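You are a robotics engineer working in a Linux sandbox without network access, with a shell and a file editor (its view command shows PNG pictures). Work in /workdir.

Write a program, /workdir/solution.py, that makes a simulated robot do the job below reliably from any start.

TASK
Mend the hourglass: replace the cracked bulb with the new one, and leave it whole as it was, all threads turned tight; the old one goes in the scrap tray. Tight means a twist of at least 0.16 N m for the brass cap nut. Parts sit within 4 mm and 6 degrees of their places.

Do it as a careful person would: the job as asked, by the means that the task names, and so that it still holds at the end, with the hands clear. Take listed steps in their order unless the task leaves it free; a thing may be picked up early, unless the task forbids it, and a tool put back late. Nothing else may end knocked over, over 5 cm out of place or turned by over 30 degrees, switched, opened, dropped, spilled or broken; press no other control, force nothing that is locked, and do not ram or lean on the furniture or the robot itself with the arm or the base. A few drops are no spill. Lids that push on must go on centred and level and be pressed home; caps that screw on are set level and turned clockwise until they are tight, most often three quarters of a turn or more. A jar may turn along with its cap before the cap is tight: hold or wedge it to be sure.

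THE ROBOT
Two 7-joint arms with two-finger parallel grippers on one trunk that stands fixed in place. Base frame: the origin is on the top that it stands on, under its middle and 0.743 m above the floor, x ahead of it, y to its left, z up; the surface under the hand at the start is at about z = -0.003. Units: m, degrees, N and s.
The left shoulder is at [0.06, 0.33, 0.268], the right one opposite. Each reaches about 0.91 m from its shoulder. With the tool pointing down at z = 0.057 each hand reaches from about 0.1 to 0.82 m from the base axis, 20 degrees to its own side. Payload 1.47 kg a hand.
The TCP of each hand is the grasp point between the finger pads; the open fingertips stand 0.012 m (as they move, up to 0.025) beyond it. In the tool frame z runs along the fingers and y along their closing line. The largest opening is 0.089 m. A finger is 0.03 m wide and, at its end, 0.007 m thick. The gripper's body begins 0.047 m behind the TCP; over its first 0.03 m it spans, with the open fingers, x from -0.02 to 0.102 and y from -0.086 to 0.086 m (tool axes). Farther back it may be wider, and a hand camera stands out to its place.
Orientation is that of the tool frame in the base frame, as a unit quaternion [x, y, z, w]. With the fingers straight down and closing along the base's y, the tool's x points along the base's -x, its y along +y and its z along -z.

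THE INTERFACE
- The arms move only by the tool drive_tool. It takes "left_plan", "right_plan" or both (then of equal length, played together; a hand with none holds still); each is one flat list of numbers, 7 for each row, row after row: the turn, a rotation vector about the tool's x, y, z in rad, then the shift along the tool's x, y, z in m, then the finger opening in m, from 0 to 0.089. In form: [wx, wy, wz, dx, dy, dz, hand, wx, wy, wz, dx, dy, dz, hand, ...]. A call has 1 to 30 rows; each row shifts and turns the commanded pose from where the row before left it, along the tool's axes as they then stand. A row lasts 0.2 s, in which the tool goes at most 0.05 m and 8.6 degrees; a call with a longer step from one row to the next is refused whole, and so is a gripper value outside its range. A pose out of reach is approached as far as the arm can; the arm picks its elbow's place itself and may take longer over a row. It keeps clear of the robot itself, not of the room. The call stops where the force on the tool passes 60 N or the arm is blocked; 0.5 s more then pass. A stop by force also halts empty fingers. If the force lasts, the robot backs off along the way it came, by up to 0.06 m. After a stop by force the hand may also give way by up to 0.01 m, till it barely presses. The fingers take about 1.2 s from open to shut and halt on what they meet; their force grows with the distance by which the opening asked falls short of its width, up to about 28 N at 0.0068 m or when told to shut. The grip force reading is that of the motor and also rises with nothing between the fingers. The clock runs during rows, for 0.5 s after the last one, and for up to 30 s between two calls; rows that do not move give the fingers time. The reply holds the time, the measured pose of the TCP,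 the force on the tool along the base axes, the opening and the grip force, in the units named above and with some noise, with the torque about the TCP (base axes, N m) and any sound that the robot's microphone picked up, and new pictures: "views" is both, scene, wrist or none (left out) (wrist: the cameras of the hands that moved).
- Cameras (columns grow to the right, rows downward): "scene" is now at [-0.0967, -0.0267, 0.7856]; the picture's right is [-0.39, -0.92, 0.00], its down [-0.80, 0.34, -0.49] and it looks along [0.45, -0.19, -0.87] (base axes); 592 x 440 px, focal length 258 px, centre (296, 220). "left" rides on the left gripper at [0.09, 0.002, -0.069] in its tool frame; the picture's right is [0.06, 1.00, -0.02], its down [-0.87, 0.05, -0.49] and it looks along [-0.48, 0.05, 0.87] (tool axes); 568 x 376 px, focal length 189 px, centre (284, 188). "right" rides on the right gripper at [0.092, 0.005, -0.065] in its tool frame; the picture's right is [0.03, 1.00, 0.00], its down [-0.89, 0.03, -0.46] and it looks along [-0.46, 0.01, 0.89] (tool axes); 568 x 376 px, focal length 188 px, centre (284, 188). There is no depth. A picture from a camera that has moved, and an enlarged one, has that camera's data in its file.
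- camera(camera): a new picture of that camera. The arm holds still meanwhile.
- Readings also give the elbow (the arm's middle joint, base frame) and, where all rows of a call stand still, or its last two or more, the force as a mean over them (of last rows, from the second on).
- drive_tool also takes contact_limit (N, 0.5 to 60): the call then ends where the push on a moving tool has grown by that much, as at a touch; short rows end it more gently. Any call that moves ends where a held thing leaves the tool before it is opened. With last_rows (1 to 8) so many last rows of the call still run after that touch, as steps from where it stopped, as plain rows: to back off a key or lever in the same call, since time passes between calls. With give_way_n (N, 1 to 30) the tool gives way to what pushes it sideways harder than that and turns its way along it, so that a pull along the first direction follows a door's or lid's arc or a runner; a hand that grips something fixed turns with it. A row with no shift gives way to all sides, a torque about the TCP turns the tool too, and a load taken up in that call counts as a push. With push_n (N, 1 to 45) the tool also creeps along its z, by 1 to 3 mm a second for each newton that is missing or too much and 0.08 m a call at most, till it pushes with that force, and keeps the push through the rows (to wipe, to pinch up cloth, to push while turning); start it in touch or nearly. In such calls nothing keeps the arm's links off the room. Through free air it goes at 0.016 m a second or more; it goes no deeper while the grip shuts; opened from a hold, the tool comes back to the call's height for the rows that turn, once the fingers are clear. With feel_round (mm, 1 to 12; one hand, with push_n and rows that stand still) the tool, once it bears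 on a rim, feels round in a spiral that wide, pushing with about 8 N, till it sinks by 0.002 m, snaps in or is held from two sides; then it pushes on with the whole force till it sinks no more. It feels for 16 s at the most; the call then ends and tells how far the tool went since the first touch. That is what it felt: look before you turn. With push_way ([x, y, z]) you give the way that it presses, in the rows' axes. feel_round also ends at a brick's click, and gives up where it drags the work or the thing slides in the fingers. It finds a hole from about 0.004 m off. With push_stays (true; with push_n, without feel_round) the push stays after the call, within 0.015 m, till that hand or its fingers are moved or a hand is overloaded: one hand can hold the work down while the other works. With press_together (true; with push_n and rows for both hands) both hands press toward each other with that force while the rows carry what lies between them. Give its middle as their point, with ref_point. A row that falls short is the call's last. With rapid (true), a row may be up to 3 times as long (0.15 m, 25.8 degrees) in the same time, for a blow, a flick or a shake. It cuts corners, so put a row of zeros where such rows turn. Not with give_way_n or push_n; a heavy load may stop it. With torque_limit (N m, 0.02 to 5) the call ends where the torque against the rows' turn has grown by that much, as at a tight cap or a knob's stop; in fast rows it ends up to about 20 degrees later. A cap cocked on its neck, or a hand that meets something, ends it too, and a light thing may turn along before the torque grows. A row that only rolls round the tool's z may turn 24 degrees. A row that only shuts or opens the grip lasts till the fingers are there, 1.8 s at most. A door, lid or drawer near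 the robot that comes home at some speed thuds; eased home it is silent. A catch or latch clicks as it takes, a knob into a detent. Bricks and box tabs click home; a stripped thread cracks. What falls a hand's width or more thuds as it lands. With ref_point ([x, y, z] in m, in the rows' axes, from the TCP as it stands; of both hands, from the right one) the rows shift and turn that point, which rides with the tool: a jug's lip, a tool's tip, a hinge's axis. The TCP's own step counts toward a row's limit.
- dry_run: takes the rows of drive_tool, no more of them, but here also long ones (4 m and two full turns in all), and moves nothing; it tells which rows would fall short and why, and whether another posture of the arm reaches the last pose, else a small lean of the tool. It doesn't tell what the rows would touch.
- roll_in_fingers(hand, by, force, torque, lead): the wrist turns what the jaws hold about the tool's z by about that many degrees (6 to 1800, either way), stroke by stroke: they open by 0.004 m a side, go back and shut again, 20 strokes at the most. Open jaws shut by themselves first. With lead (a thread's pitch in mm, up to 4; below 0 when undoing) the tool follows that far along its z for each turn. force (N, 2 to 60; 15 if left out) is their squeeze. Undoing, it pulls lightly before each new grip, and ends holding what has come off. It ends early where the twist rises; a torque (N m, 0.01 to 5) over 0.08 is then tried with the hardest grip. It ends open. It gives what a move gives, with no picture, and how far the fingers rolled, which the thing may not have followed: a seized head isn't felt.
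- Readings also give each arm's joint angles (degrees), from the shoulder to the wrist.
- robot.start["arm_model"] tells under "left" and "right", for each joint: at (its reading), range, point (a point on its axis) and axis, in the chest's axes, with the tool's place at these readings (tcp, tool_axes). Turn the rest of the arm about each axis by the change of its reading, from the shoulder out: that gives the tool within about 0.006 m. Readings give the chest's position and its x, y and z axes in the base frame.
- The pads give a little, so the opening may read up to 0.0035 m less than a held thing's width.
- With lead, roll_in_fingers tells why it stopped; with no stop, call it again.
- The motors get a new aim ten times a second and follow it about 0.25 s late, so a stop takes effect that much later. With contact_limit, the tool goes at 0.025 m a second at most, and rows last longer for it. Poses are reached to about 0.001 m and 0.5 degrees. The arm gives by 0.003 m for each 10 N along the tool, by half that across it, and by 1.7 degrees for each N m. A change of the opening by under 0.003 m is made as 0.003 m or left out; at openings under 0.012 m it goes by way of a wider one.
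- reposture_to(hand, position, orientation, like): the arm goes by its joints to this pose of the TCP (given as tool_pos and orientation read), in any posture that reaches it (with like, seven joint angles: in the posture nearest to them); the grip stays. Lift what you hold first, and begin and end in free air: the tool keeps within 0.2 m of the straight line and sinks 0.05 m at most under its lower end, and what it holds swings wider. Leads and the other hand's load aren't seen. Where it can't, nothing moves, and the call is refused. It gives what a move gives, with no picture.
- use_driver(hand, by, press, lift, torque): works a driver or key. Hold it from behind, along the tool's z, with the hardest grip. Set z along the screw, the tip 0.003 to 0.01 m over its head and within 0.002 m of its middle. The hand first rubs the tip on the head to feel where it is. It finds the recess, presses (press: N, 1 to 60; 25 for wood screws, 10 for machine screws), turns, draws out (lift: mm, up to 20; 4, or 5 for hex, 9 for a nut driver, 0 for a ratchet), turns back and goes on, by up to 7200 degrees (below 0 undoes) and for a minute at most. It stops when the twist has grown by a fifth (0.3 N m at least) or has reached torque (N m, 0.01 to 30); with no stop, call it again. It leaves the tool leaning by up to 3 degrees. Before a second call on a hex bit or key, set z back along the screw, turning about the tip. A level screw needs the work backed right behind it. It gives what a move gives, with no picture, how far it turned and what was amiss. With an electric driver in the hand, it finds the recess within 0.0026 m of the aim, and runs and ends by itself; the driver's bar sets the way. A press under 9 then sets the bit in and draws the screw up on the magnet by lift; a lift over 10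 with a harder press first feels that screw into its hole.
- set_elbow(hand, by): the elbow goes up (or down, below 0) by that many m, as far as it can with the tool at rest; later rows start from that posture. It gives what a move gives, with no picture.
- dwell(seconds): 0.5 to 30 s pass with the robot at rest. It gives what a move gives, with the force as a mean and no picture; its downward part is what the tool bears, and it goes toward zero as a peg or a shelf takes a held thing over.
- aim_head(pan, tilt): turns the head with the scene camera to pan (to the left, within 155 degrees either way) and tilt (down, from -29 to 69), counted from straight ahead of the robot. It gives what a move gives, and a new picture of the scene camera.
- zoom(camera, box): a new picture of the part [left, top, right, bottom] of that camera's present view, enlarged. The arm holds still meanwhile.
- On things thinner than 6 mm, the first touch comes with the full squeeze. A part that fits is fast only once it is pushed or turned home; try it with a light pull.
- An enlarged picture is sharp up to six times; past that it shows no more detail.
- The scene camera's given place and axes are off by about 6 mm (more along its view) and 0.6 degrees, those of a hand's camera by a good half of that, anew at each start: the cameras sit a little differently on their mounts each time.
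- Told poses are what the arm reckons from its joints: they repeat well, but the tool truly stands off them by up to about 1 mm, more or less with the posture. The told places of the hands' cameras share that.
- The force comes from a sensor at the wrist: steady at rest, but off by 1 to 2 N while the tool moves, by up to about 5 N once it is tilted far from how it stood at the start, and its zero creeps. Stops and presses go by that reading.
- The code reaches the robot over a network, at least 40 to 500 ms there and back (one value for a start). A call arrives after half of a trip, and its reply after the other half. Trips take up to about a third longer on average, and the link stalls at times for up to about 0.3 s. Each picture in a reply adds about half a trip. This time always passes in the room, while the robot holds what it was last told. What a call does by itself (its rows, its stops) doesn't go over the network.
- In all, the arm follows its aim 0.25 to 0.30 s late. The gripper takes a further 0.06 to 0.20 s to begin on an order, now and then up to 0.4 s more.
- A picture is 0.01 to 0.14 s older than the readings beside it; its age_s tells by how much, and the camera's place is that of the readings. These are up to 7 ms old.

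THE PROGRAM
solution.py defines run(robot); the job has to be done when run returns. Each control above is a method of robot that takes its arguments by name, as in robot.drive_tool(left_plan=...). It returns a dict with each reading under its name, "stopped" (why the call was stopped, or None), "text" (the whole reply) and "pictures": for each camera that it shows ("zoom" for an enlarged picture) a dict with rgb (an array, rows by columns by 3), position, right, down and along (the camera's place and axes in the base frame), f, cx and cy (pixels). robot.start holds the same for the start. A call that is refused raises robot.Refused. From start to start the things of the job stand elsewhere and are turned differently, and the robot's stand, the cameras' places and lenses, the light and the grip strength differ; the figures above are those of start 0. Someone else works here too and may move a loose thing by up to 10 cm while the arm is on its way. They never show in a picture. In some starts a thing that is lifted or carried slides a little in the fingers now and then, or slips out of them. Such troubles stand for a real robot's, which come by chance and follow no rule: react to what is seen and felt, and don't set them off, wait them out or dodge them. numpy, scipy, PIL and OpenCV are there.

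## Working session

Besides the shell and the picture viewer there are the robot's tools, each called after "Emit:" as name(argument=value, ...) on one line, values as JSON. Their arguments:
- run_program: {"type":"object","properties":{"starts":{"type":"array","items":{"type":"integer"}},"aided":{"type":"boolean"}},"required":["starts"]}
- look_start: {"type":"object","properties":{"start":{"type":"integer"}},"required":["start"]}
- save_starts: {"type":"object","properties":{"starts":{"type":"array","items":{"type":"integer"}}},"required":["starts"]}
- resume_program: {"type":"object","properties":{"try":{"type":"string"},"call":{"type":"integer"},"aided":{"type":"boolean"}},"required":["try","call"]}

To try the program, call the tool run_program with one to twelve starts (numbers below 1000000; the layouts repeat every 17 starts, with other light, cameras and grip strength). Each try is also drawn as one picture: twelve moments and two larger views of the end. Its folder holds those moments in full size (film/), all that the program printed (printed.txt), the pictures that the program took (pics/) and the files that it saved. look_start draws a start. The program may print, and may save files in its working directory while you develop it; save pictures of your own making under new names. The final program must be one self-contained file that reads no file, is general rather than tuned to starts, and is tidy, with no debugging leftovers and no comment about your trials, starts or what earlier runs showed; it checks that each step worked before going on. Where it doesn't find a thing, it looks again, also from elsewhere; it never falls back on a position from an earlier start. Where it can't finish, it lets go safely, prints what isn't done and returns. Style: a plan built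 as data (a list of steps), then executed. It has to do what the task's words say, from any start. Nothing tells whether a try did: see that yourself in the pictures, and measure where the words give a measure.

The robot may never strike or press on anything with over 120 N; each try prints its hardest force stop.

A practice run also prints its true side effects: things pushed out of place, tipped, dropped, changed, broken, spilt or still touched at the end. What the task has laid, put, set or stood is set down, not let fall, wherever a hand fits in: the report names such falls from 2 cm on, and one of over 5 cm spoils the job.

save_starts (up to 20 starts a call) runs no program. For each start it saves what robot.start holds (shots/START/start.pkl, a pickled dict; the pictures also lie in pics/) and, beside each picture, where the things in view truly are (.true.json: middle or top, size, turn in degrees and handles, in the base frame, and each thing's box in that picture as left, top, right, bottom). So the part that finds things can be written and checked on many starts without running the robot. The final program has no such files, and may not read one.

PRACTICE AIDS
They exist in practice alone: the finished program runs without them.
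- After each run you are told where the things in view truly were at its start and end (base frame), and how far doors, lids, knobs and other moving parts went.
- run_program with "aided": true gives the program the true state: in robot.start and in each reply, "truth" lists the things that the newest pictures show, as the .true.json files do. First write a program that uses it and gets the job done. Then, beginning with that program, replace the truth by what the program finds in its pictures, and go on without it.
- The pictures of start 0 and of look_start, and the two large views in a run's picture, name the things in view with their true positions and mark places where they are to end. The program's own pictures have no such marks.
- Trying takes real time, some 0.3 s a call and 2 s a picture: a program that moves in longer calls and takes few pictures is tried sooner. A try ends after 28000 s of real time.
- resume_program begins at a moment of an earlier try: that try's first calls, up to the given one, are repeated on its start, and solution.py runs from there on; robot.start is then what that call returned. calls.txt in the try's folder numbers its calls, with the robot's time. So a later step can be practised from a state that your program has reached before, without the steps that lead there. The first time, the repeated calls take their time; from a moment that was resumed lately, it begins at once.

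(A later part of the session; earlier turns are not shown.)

View /workdir/v/m.png

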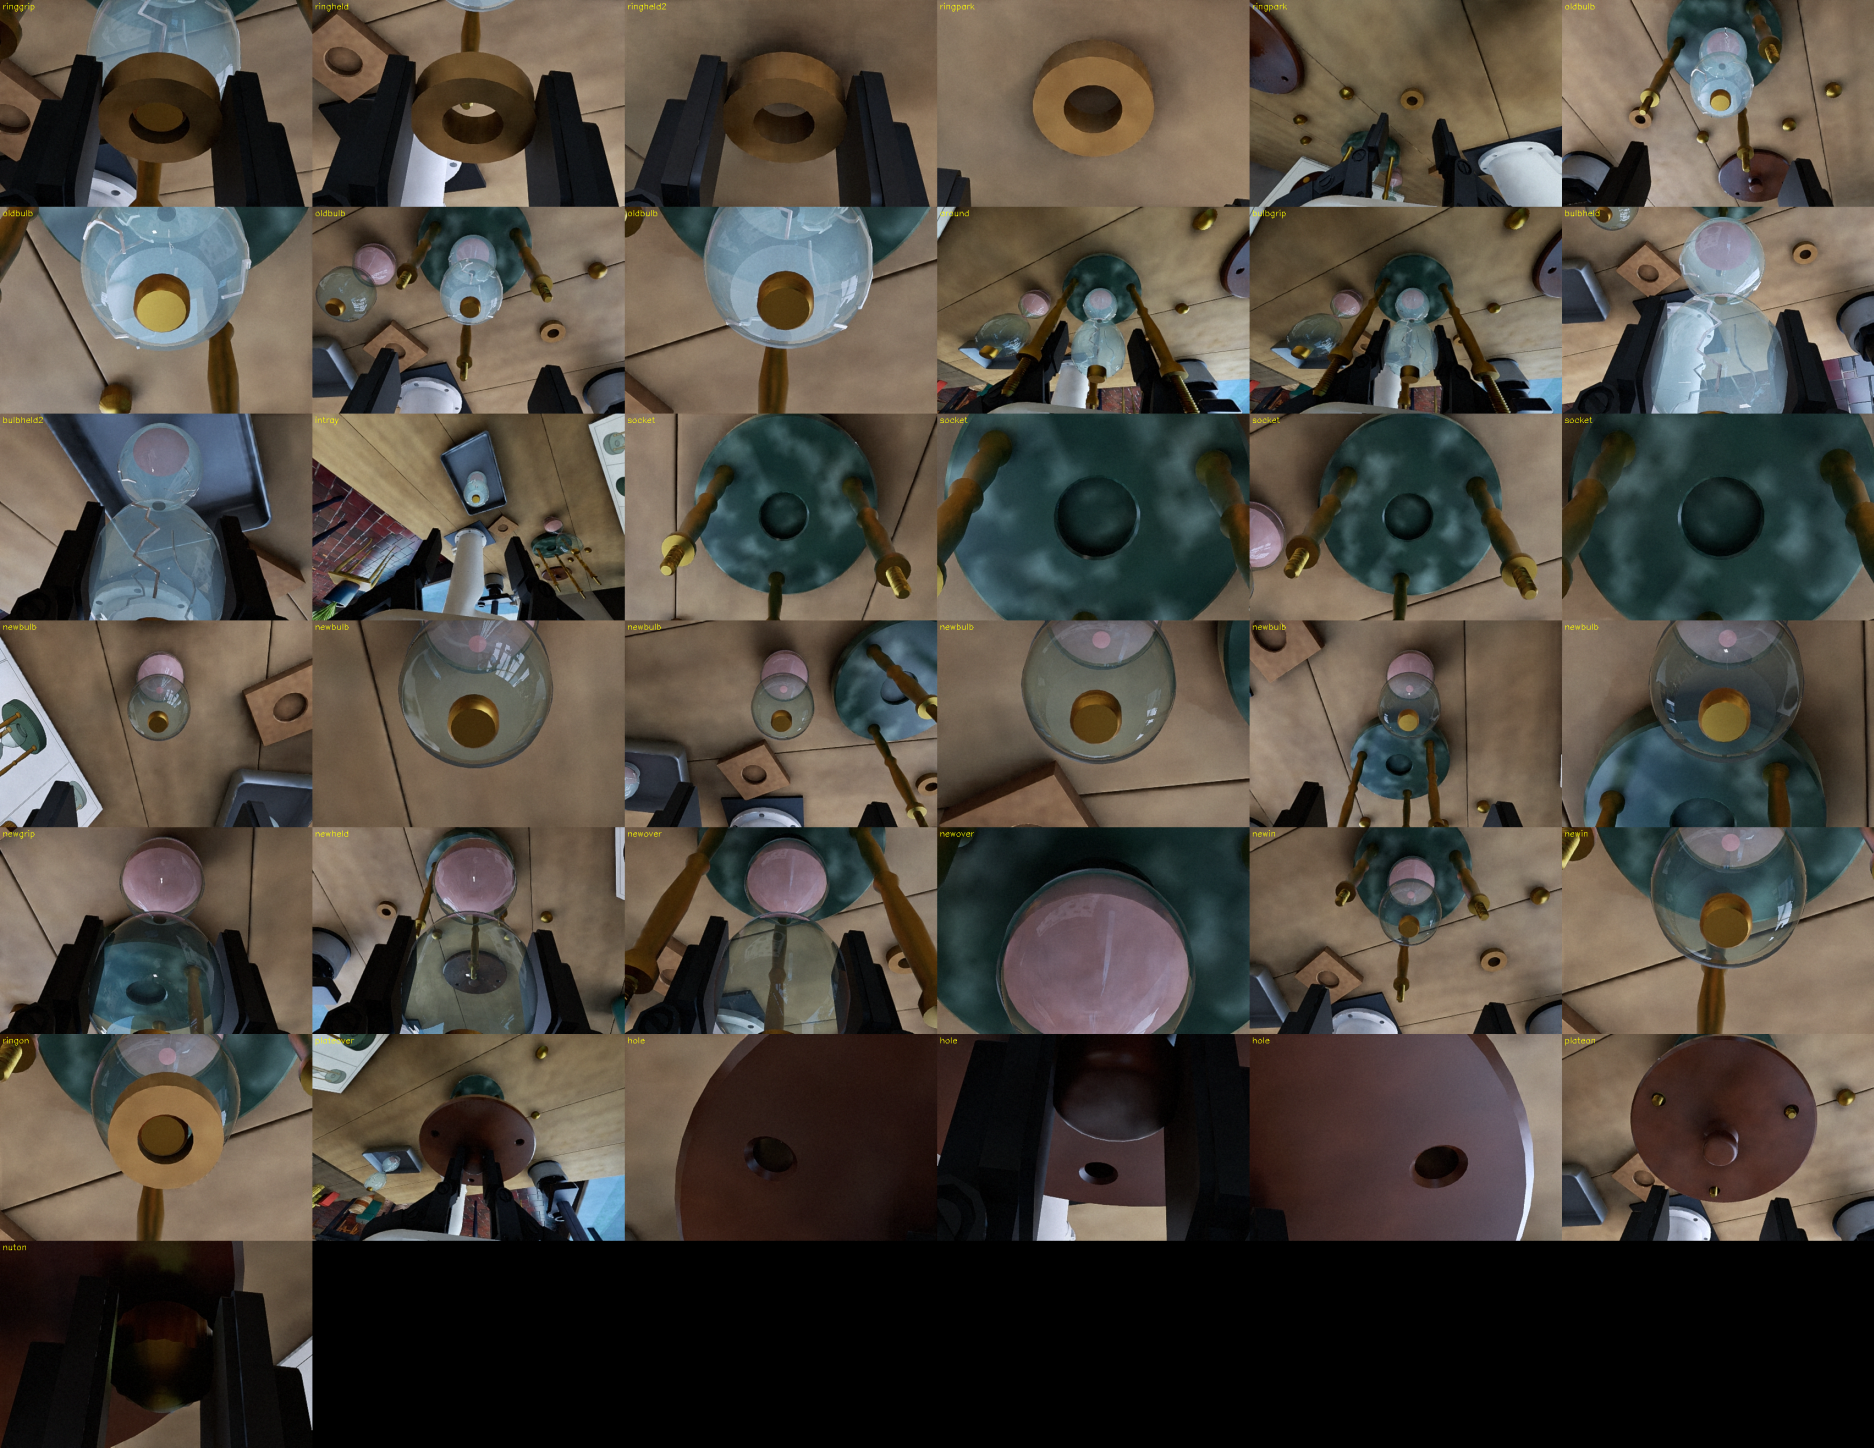

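```bash
cd /workdir && sed -n '/^def main/,$p' runs/008_start14/solution.py; cut -c1-230 runs/008_start14/log.txt | sed -n 1,42p; echo; sed -n '/^def \(main\|run\)/,$p' runs/007_start27/solution.py; ls runs/007_start27; cut -c1-200 runs/007_start27/printed.txt | head -60
```

```text
def main(robot):
    see(robot.start)
    L=Arm(robot,'left'); Rr=Arm(robot,'right')
    L.repost([0.36,0.36,0.42],0); Rr.last=L.last
    Rr.repost([0.36,-0.3,0.42],0); L.last=Rr.last
    L.snap('survey'); Rr.snap('survey'); L.keep(robot.aim_head(pan=-60,tilt=40),'scene','room'); L.keep(robot.aim_head(pan=0,tilt=62),'scene','survey_scene')
    H=C('walnut top plate'); s=TR['walnut top plate']['size'][0]/0.136; z0=TR['hourglass stand']['foot_top_z'][0]
    a,b=(L,Rr) if np.linalg.norm((H-L.shoulder)[:2])<0.64 else (Rr,L)
    if a is L: b.go([0.25,min(-0.36,H[1]-0.33),0.5],0); b.show('park')
    def at(P,h): return np.array([P[0],P[1],z0+h*s])
    def posts():
        return [C('hourglass stand')+0.052*s*unit(TR['hourglass stand']['yaw']+90+120*k) for k in range(3)]
    def views(P,h,rads,tag,tws=(-90,0,90)):
        for tw in tws:
            a.go(P+UP*h,tw)
            for r in rads: a.zoom(P,r,tag) if r else a.snap(tag)
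    a.go(at(H,0.3),-120); a.snap('topfar'); a.show('top')
    views(at(H,0.175),0.08,[0.075],'top',(-120,-40,40,120))
    a.go(at(H,0.191)+UP*0.035,90,w=0); a.grip(0); a.z(at(H,0.191)[2]+0.015,contact_limit=2,step=0.002); a.show('knobtouch'); a.z(a.p[2]+0.02,w=0.032)
    obst=[(C(n)[:2],r) for n,r in (('hourglass stand',0.14),('new bulb',0.11),('cork rest',0.08),('scrap',0.14),('leaflet',0.26)) if n in TR]+[(np.zeros(2),0.16),(b.shoulder[:2],0.2)]
    def spot(r):
        G=np.array([(x,y) for x in np.arange(0.1,0.5,0.01) for y in np.arange(-0.6,0.6,0.01)])
        d=np.linalg.norm(G-a.shoulder[:2],axis=1); ok=(d>0.24)&(d<0.68)
        for c,q in obst: ok&=np.linalg.norm(G-c,axis=1)>q+r
        G=G[ok]; g=G[np.argmin(np.linalg.norm(G-H[:2],axis=1))]; obst.append((g,r+0.03)); return np.array([*g,z0])
    def away(P):
        y=heading(P-H); return float(np.clip(wrap(y-a.az(P)),-150,150))
    spots=[]
    for k in range(3):
        a.snap('x'); n=posts()[k]; zt=at(n,0.171)[2]+0.0265
        tws=np.arange(-156,157,12.); cam=n[:2]+0.085*unit(a.az(n)+tws)[:,:2]
        ok=(np.linalg.norm(cam,axis=1)>0.1)&(np.linalg.norm(cam-a.shoulder[:2],axis=1)>0.15)&(np.linalg.norm(cam-b.shoulder[:2],axis=1)>0.14)
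        runs=np.split(tws[ok],np.where(np.diff(tws[ok])>13)[0]+1); rr=max(runs,key=len); lo,hi=rr[0],rr[-1]; log('range',lo,hi)
        a.go([*n[:2],max(a.p[2],zt+0.04)],lo,w=0.032); a.zoom(at(n,0.18),0.02,'nut')
        a.go([*n[:2],zt],lo,contact_limit=5); a.go([*n[:2],zt],lo); a.grip(0); a.show('nutgrip')
        m=int(np.ceil((hi-lo)/23.9)); d=np.radians(hi-lo)/m; lead=0.001*d/(2*np.pi); tot=0
        for j in range(25):
            rows=[] if j==0 else [[0]*6+[0.030]]+[[0,0,d,0,0,0.0008/m,0.030]]*m+[[0]*7]
            rows+=[[0,0,-d,0,0,-lead,0]]*m
            a.rows(rows); tot+=hi-lo; f0=a.g('force')[2]
            a.rows([[0,0,0,0,0,-0.0008,0],[0]*7,[0]*7]); a.show('stroke %d %.1f'%(tot,f0))
            if tot>1400 and a.g('mean force')[2]>-1.3:
                a.w=0; z=a.p[2]
                if not a.z(z+0.004,contact_limit=2.5,step=0.001): break
                a.z(z)
        a.w=0; a.zoom(a.p-UP*0.02,0.025,'nutoff')
        a.go(a.p+UP*0.025,(lo+hi)/2); a.zoom(a.p-UP*0.02,0.02,'nutheld'); a.zoom(at(n,0.175),0.015,'stud')
        P=spot(0.015); spots.append(P); tw=away(P)
        a.go([*P[:2],a.p[2]+0.01],tw); a.z(z0+0.036); a.zoom(a.p-UP*0.02,0.02,'nutheld2'); a.z(z0+0.015,contact_limit=2,step=0.002); a.grip(0.035); a.z(z0+0.08); a.zoom(P+UP*0.01,0.025,'nutpark'); a.snap('nutpark'); a.z(0.26)
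    a.go(at(H,0.27),0,w=0.045); a.snap('x'); H=C('hourglass stand')
    views(at(H,0.175),0.08,[0.075],'studs')
    P=spot(0.075); tw=away(P)
    a.go(at(H,0.24),0); a.go(at(H,0.171)+UP*0.028,contact_limit=5); a.grip(0); a.show('knobgrip'); a.snap('plategrip')
    a.z(a.p[2]+0.02,contact_limit=8,step=0.003,still=2); a.show('platelift'); a.z(a.p[2]+0.025,still=3); a.show('platelift'); a.snap('plateheld')
    a.go([*P[:2],a.p[2]],tw); a.z(z0+0.06); a.snap('plateheld2'); a.z(z0+0.02,contact_limit=3,step=0.002); a.grip(0.05); a.z(z0+0.12); a.snap('platepark'); a.zoom(P+UP*0.012,0.075,'platepark'); a.z(0.27); a.zoom(P+UP*0.012,0.075,'platepark')
    log(TR['walnut top plate'])
    views(at(H,0.16),0.1,[0.075,0.025],'ring')
    log(TR)
nat [ -6. -31.   0. 113.   0.  97.   0.]
repost t 4.0 [0.36   0.3603 0.4199] tw 0.1 [-0.002  0.004] F [-0.1, 0.3, 0.4] T [-0.03, 0.01, 0.0] w 0.0887 0.2 q [-6, -31, 0, 114, 0, 97, 0] None {}
nat [  6. -31.   0. 113.   0.  97.   0.]
repost t 7.5 [ 0.3596 -0.3003  0.4199] tw -0.2 [-0.004 -0.   ] F [0.3, 0.3, 0.4] T [-0.06, 0.04, 0.01] w 0.0887 0.2 q [4, -30, 1, 113, 0, 98, 0] None {}
park t 13.6 [ 0.2499 -0.3597  0.5003] tw 0.1 [0.008 0.001] F [-0.1, -0.2, 0.2] T [0.03, -0.01, 0.0] w 0.0887 0.1 q [0, -42, -4, 105, -2, 117, 5] None {}
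top t 16.7 [0.3158 0.1659 0.2801] tw -120.2 [ 0.003 -0.005] F [-0.7, -0.1, 0.0] T [0.04, -0.08, 0.0] w 0.0887 0.0 q [41, -35, -6, 140, -4, 75, -117] None {}
   ! t 28.4 [0.3155 0.1655 0.2002] tw 89.9 [0.002 0.001] F [-1.1, -0.4, 0.8] T [0.09, -0.1, 0.01] w 0.0 20.2 q [-6, -39, 35, 150, 23, 66, 70] stopped in row 8 (left hand): the force on the tool changed by as much as was asked; the
knobtouch t 28.4 [0.3155 0.1655 0.2002] tw 89.9 [0.002 0.001] F [-1.1, -0.4, 0.8] T [0.09, -0.1, 0.01] w 0.0 20.2 q [-6, -39, 35, 150, 23, 66, 70] stopped in row 8 (left hand): the force on the tool changed by as much as was asked
range -156.0 156.0
nutgrip t 37.9 [0.3587 0.1926 0.1841] tw -155.9 [ 0.008 -0.   ] F [0.22, 0.53, 0.59] T [0.02, -0.04, 0.02] w 0.0188 28.3 q [36, -26, -10, 149, -6, 56, -151] None {}
stroke 312 -2.5 t 43.5 [0.3581 0.1922 0.1851] tw 156.0 [ 0.    -0.004] F [0.29, -0.17, -3.31] T [0.03, -0.04, 0.01] w 0.0188 27.9 q [-22, -35, 43, 147, 26, 62, 134] None {}
stroke 624 -0.5 t 52.5 [0.3583 0.1921 0.187 ] tw 156.0 [ 0.004 -0.002] F [0.48, -0.44, -0.72] T [0.08, -0.01, 0.02] w 0.0181 27.8 q [-22, -35, 43, 147, 26, 62, 134] None {}
stroke 936 2.8 t 62.6 [0.3582 0.1919 0.1881] tw 156.3 [0.001 0.002] F [0.09, -0.09, 0.55] T [0.01, 0.01, 0.01] w 0.0188 27.8 q [-22, -35, 43, 147, 26, 62, 134] None {}
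stroke 1248 1.0 t 71.9 [0.3581 0.1922 0.1879] tw 155.9 [ 0.002 -0.001] F [1.01, -0.8, -1.96] T [0.05, -0.02, 0.01] w 0.0184 28.1 q [-22, -35, 43, 147, 26, 62, 134] None {}
stroke 1560 -1.7 t 82.0 [0.3575 0.1925 0.1883] tw 156.1 [0.007 0.001] F [0.15, 0.16, -2.79] T [-0.06, -0.05, 0.02] w 0.0184 27.5 q [-22, -35, 43, 147, 26, 62, 134] None {}
stroke 1872 0.2 t 92.5 [0.3583 0.192  0.1903] tw 156.2 [ 0.004 -0.002] F [0.1, -0.04, -0.04] T [0.02, -0.02, -0.01] w 0.0188 27.6 q [-20, -34, 42, 147, 25, 62, 135] None {}
   ! t 102.7 [0.3702 0.0195 0.0229] tw -24.6 [ 0.    -0.003] F [-0.4, -0.3, 0.5] T [0.02, -0.05, 0.0] w 0.0188 28.1 q [25, 17, 19, 135, -12, 29, -16] stopped in row 7 (left hand): the force on the tool changed by as much as was as
range -156.0 156.0
nutgrip t 116.6 [0.274  0.1884 0.1837] tw -155.8 [-0.002  0.   ] F [-0.38, 0.32, 0.54] T [-0.09, 0.01, 0.08] w 0.0188 27.5 q [48, -44, -13, 160, -10, 64, -147] None {}
stroke 312 -3.1 t 122.1 [0.2736 0.1879 0.1851] tw 156.2 [ 0.001 -0.007] F [0.8, -0.8, -5.05] T [0.01, 0.03, 0.01] w 0.0188 28.2 q [-23, -64, 47, 156, 42, 81, 117] None {}
stroke 624 1.8 t 132.2 [0.2739 0.1881 0.1871] tw 156.1 [ 0.005 -0.007] F [0.37, -0.79, -2.22] T [0.07, -0.2, 0.0] w 0.0188 28.3 q [-23, -64, 47, 156, 42, 81, 117] None {}
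stroke 936 -0.2 t 141.9 [0.2736 0.1882 0.1879] tw 156.2 [ 0.003 -0.004] F [-1.2, -0.39, -2.23] T [0.0, -0.02, -0.01] w 0.0188 27.9 q [-23, -64, 47, 156, 42, 81, 117] None {}
stroke 1248 0.5 t 151.2 [0.2733 0.1882 0.189 ] tw 156.0 [ 0.003 -0.006] F [0.7, -0.7, -2.32] T [-0.04, -0.01, 0.01] w 0.0184 28.2 q [-23, -64, 46, 156, 42, 81, 117] None {}
stroke 1560 -2.1 t 160.6 [0.2735 0.1876 0.1895] tw 156.0 [ 0.003 -0.004] F [0.63, -0.26, -2.46] T [0.0, 0.0, 0.02] w 0.0188 27.6 q [-23, -64, 46, 156, 42, 81, 117] None {}
stroke 1872 0.5 t 170.9 [0.2739 0.1881 0.1902] tw 155.9 [-0.004 -0.003] F [-0.03, 0.17, 0.07] T [-0.02, 0.03, 0.0] w 0.0184 27.8 q [-23, -64, 46, 156, 41, 82, 117] None {}
   ! t 181.3 [0.4314 0.0612 0.0229] tw -6.8 [-0.009  0.004] F [-0.1, -0.1, 0.8] T [0.03, -0.01, 0.0] w 0.0184 28.2 q [14, 20, 21, 130, -14, 31, 3] stopped in row 6 (left hand): the force on the tool changed by as much as was asked
range -156.0 156.0
nutgrip t 195.2 [0.32   0.1171 0.1838] tw -155.9 [0.001 0.006] F [0.33, 1.82, 0.67] T [-0.03, -0.04, 0.0] w 0.0188 28.1 q [42, -23, -2, 147, -2, 56, -155] None {}
stroke 312 -0.4 t 200.7 [0.3195 0.1165 0.1851] tw 156.0 [0. 0.] F [-0.02, -0.41, -2.52] T [-0.03, 0.02, -0.01] w 0.0188 27.6 q [-16, -37, 51, 145, 32, 64, 130] None {}
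stroke 624 0.1 t 209.8 [0.32   0.1165 0.1867] tw 156.0 [-0.001  0.003] F [-1.27, -1.11, 0.12] T [-0.03, -0.03, 0.02] w 0.0188 28.1 q [-16, -37, 50, 145, 31, 64, 130] None {}
stroke 936 0.4 t 218.8 [0.3197 0.1162 0.1876] tw 156.3 [0.001 0.002] F [0.13, -0.63, -0.11] T [0.0, 0.05, 0.01] w 0.0188 28.0 q [-16, -38, 51, 145, 31, 65, 130] None {}
stroke 1248 0.6 t 227.9 [0.3197 0.1163 0.1885] tw 156.0 [-0.     0.007] F [-1.45, -0.68, -0.1] T [-0.03, 0.25, 0.02] w 0.0188 27.4 q [-16, -38, 50, 145, 31, 65, 130] None {}
stroke 1560 0.8 t 237.3 [0.3194 0.1162 0.1896] tw 156.4 [0.001 0.006] F [0.59, -1.43, -1.79] T [0.01, 0.11, 0.03] w 0.0188 28.1 q [-16, -37, 50, 145, 31, 65, 130] None {}
stroke 1872 0.0 t 247.3 [0.3195 0.1165 0.1899] tw 156.3 [0.003 0.001] F [-0.74, -0.31, 0.17] T [-0.04, -0.01, 0.0] w 0.0184 27.9 q [-16, -37, 50, 145, 31, 65, 130] None {}
   ! t 258.3 [0.24   0.0291 0.023 ] tw -60.1 [-0.     0.004] F [-0.3, 0.0, 1.1] T [0.01, -0.01, 0.0] w 0.0184 28.3 q [38, 4, 21, 153, -4, 23, -57] stopped in row 7 (left hand): the force on the tool changed by as much as was asked
knobgrip t 277.9 [0.312  0.1642 0.1851] tw 0.1 [-0.006  0.002] F [0.15, 0.25, 1.14] T [-0.02, 0.04, 0.01] w 0.0224 27.5 q [14, -32, 18, 152, 11, 60, -10] None {}
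platelift t 280.6 [0.3124 0.1643 0.2053] tw 0.2 [ 0.004 -0.007] F [-0.37, 0.12, -0.79] T [-0.02, -0.04, 0.0] w 0.0224 27.9 q [14, -34, 18, 150, 11, 63, -10] None {}
platelift t 282.0 [0.3124 0.164  0.2305] tw 0.1 [0.003 0.003] F [-0.23, 0.0, -0.66] T [0.02, -0.03, 0.0] w 0.0224 28.1 q [14, -35, 17, 147, 10, 68, -10] None {}
   ! t 289.5 [ 0.2997 -0.0806  0.0343] tw -33.5 [-0.003  0.   ] F [-0.2, -0.5, 0.4] T [0.02, -0.11, -0.01] w 0.0224 27.9 q [33, 22, 27, 127, -17, 34, -21] stopped in row 13 (left hand): the force on the tool changed by as much as 
{'name': 'walnut top plate', 'centre': [0.299, -0.082, 0.01], 'size': [0.129, 0.129, 0.03], 'yaw': -113.0, 'tilt': 0, 'foot_top_z': [-0.005, 0.025]}
{'hourglass stand': {'name': 'hourglass stand', 'centre': [0.313, 0.164, 0.079], 'size': [0.129, 0.129, 0.168], 'yaw': -53.0, 'tilt': 0, 'foot_top_z': [-0.005, 0.163]}, 'new bulb': {'name': 'new bulb', 'centre': [0.336, 0.278, 0.0

def run(robot):
    t0=time.time()
    a=Arm(robot,'right'); l=Arm(robot,'left')
    N=[np.array(x) for x in ([0.3712,-0.1166,0],[0.2762,-0.1066,0],[0.315,-0.194,0])]
    l.move([0.35,0.3,0.44])
    n=N[0]; R=Rz(180+34)@DOWN
    a.call('reposture_to',hand='right',position=[n[0],n[1],0.32],orientation=list(Rot.from_matrix(R).as_quat()),like=[34,-20,0,125,0,75,0])
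    a.move([n[0],n[1],0.25],R,w=0.035); a.snap(); 
    def meas(tag,k=6):
        TT=[a.g('torque')]
        for j in range(k): a.call('dwell',seconds=0.5); TT.append(a.g('torque'))
        TT=np.array(TT)
        print(tag,'yaw %.1f'%np.degrees(np.arctan2(-a.R[1,0],-a.R[0,0])),a.g('mean force'),TT.mean(0).round(3),TT.std(0).round(3),TT[:,2],a.g('width'),a.g('grip_force'),[ (t['yaw']) for t in a.last.get('truth',[]) if t['name'] in ('hourglass stand','brass cap nut')],[k for k in a.last if not k.startswith(('left','right','chest','head','truth','clock','text','pict','stopped'))])
    meas('free')
    a.move([n[0],n[1],0.178+0.0265],R,contact_limit=5)
    a.grip(0.0); meas('gripped')
    def step(d,k):
        for i in range(k):
            a.rows([[0,0,np.radians(d),0,0,0,0]]); meas(d)
    step(5,10); step(-5,8)
    a.grip(0.035); a.move(a.p+[0,0,0.04])
    n=N[1]
    a.move([n[0],n[1],0.25],R);a.move([n[0],n[1],0.178+0.0265],R,contact_limit=5)
    a.call('roll_in_fingers',hand='right',by=360,force=15,lead=1.0,torque=0.25); a.show('roll'); meas('after',1)
    a.w=0.035;a.move(a.p+[0,0,0.04])
    print(time.time()-t0)
calls.txt
film
film.png
pics
printed.txt
solution.py
free yaw -145.8 [-0.01, -0.06, 0.19] [ 0.011 -0.003  0.   ] [0.01  0.007 0.   ] [0. 0. 0. 0. 0. 0. 0.] 0.0348 0.1 [-66.0, -66.0, -66.0, -66.0] []
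gripped yaw -146.3 [-0.41, 1.12, 0.18] [0.014 0.029 0.029] [0.049 0.03  0.03 ] [ 0.08 -0.01  0.06  0.04  0.01  0.01  0.01] 0.0208 27.6 [-66.0, -67.0, -66.0, -66.0] []
5 yaw -151.0 [0.19, -0.07, 0.14] [-0.026  0.011  0.057] [0.037 0.044 0.043] [0.15 0.03 0.05 0.01 0.05 0.03 0.08] 0.0208 28.0 [-66.0, -72.0, -66.0, -66.0] []
5 yaw -156.2 [0.07, -0.1, 0.26] [ 0.004 -0.001  0.071] [0.068 0.02  0.076] [ 0.21  0.08 -0.01  0.01  0.01  0.15  0.05] 0.0208 27.7 [-66.0, -77.0, -66.0, -66.0] []
5 yaw -161.1 [0.02, -0.35, -0.01] [0.034 0.02  0.077] [0.054 0.022 0.06 ] [0.18 0.07 0.12 0.02 0.12 0.02 0.01] 0.0212 28.3 [-66.0, -78.0, -66.0, -66.0] []
5 yaw -166.1 [0.04, -0.31, 0.0] [0.021 0.009 0.047] [0.051 0.036 0.059] [ 0.15  0.    0.09  0.09 -0.03  0.02  0.01] 0.0212 28.4 [-66.0, -78.0, -66.0, -66.0] []
5 yaw -171.1 [0.09, -0.15, -0.11] [0.009 0.023 0.026] [0.043 0.028 0.05 ] [ 0.08  0.05  0.06  0.04  0.04 -0.01 -0.08] 0.0212 28.2 [-66.0, -78.0, -66.0, -66.0] []
5 yaw -176.3 [-0.26, -0.41, 0.16] [-0.004 -0.017 -0.004] [0.01  0.013 0.027] [ 0.04 -0.04  0.02 -0.02 -0.03 -0.01  0.01] 0.0208 28.0 [-66.0, -78.0, -66.0, -66.0] []
5 yaw 178.9 [0.05, -0.25, 0.06] [ 0.027  0.007 -0.037] [0.052 0.031 0.034] [ 0.01 -0.02 -0.08 -0.06 -0.03  0.   -0.08] 0.0204 27.7 [-66.0, -77.0, -66.0, -66.0] []
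5 yaw 173.8 [0.3, -0.29, 0.1] [0.033 0.001 0.011] [0.031 0.025 0.038] [ 0.08  0.04  0.    0.   -0.01 -0.05  0.02] 0.0208 28.4 [-66.0, -77.0, -66.0, -66.0] []
5 yaw 168.8 [-0.86, -0.12, 0.04] [-0.006  0.023  0.08 ] [0.046 0.023 0.037] [0.15 0.09 0.03 0.05 0.09 0.05 0.1 ] 0.0208 28.3 [-66.0, -78.0, -66.0, -66.0] []
5 yaw 163.8 [0.48, -0.35, 0.16] [ 0.019 -0.027  0.066] [0.03  0.03  0.058] [0.19 0.05 0.03 0.02 0.02 0.11 0.04] 0.0212 28.0 [-66.0, -78.0, -66.0, -66.0] []
-5 yaw 168.6 [-0.88, 0.1, 0.02] [0.    0.017 0.031] [0.052 0.022 0.032] [-0.03  0.01  0.04  0.03  0.05  0.04  0.08] 0.0208 28.3 [-66.0, -78.0, -66.0, -66.0] []
-5 yaw 173.7 [0.72, 0.04, 0.19] [ 0.026 -0.033 -0.044] [0.043 0.022 0.057] [-0.17 -0.05 -0.03  0.01  0.   -0.01 -0.06] 0.0208 28.0 [-66.0, -78.0, -66.0, -66.0] []
-5 yaw 178.5 [0.24, 0.06, 0.24] [ 0.003  0.021 -0.047] [0.036 0.039 0.051] [-0.15 -0.07 -0.04 -0.04  0.02  0.   -0.05] 0.0204 27.3 [-66.0, -74.0, -66.0, -66.0] []
-5 yaw -176.4 [0.13, -0.01, 0.02] [ 0.034  0.017 -0.039] [0.061 0.029 0.031] [-0.07  0.02 -0.07 -0.02 -0.02 -0.06 -0.05] 0.0204 28.0 [-66.0, -68.0, -66.0, -66.0] []
-5 yaw -171.3 [0.06, 0.01, 0.08] [0.017 0.023 0.003] [0.026 0.027 0.022] [-0.01  0.01 -0.03  0.03 -0.02  0.01  0.03] 0.0208 28.3 [-66.0, -63.0, -66.0, -66.0] []
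-5 yaw -166.3 [0.03, 0.12, -0.06] [ 0.024  0.01  -0.011] [0.007 0.008 0.006] [-0.02  0.   -0.01 -0.01 -0.01 -0.01 -0.02] 0.0208 28.4 [-66.0, -58.0, -66.0, -66.0] []
-5 yaw -161.1 [0.12, -0.15, -0.1] [ 0.029  0.013 -0.009] [0.012 0.007 0.008] [-0.02  0.   -0.01  0.   -0.02  0.   -0.01] 0.0208 27.8 [-66.0, -53.0, -66.0, -66.0] []
-5 yaw -156.5 [0.05, -0.1, 0.07] [0.054 0.01  0.003] [0.007 0.008 0.01 ] [-0.02  0.01  0.01  0.    0.01  0.01  0.  ] 0.0208 28.0 [-66.0, -48.0, -66.0, -66.0] []
roll t 224.2 p [ 0.2762 -0.1067  0.2032] yaw 34.4 z [-0.0013 -0.0025] F [0.2, -0.2, -0.1] T [0.04, 0.02, 0.0] w 0.0316 0.0 q [-6.3, -43.9, 45.2, 147.2, 31.5, 70.1, 163.4] stop None ['fingers rolled: 3
after yaw 34.4 [0.2, -0.25, -0.2] [ 0.05   0.035 -0.005] [0.01  0.015 0.005] [ 0.   -0.01] 0.0316 0.1 [-66.0, -48.0, -81.0, -66.0] []
643.5654287338257
```

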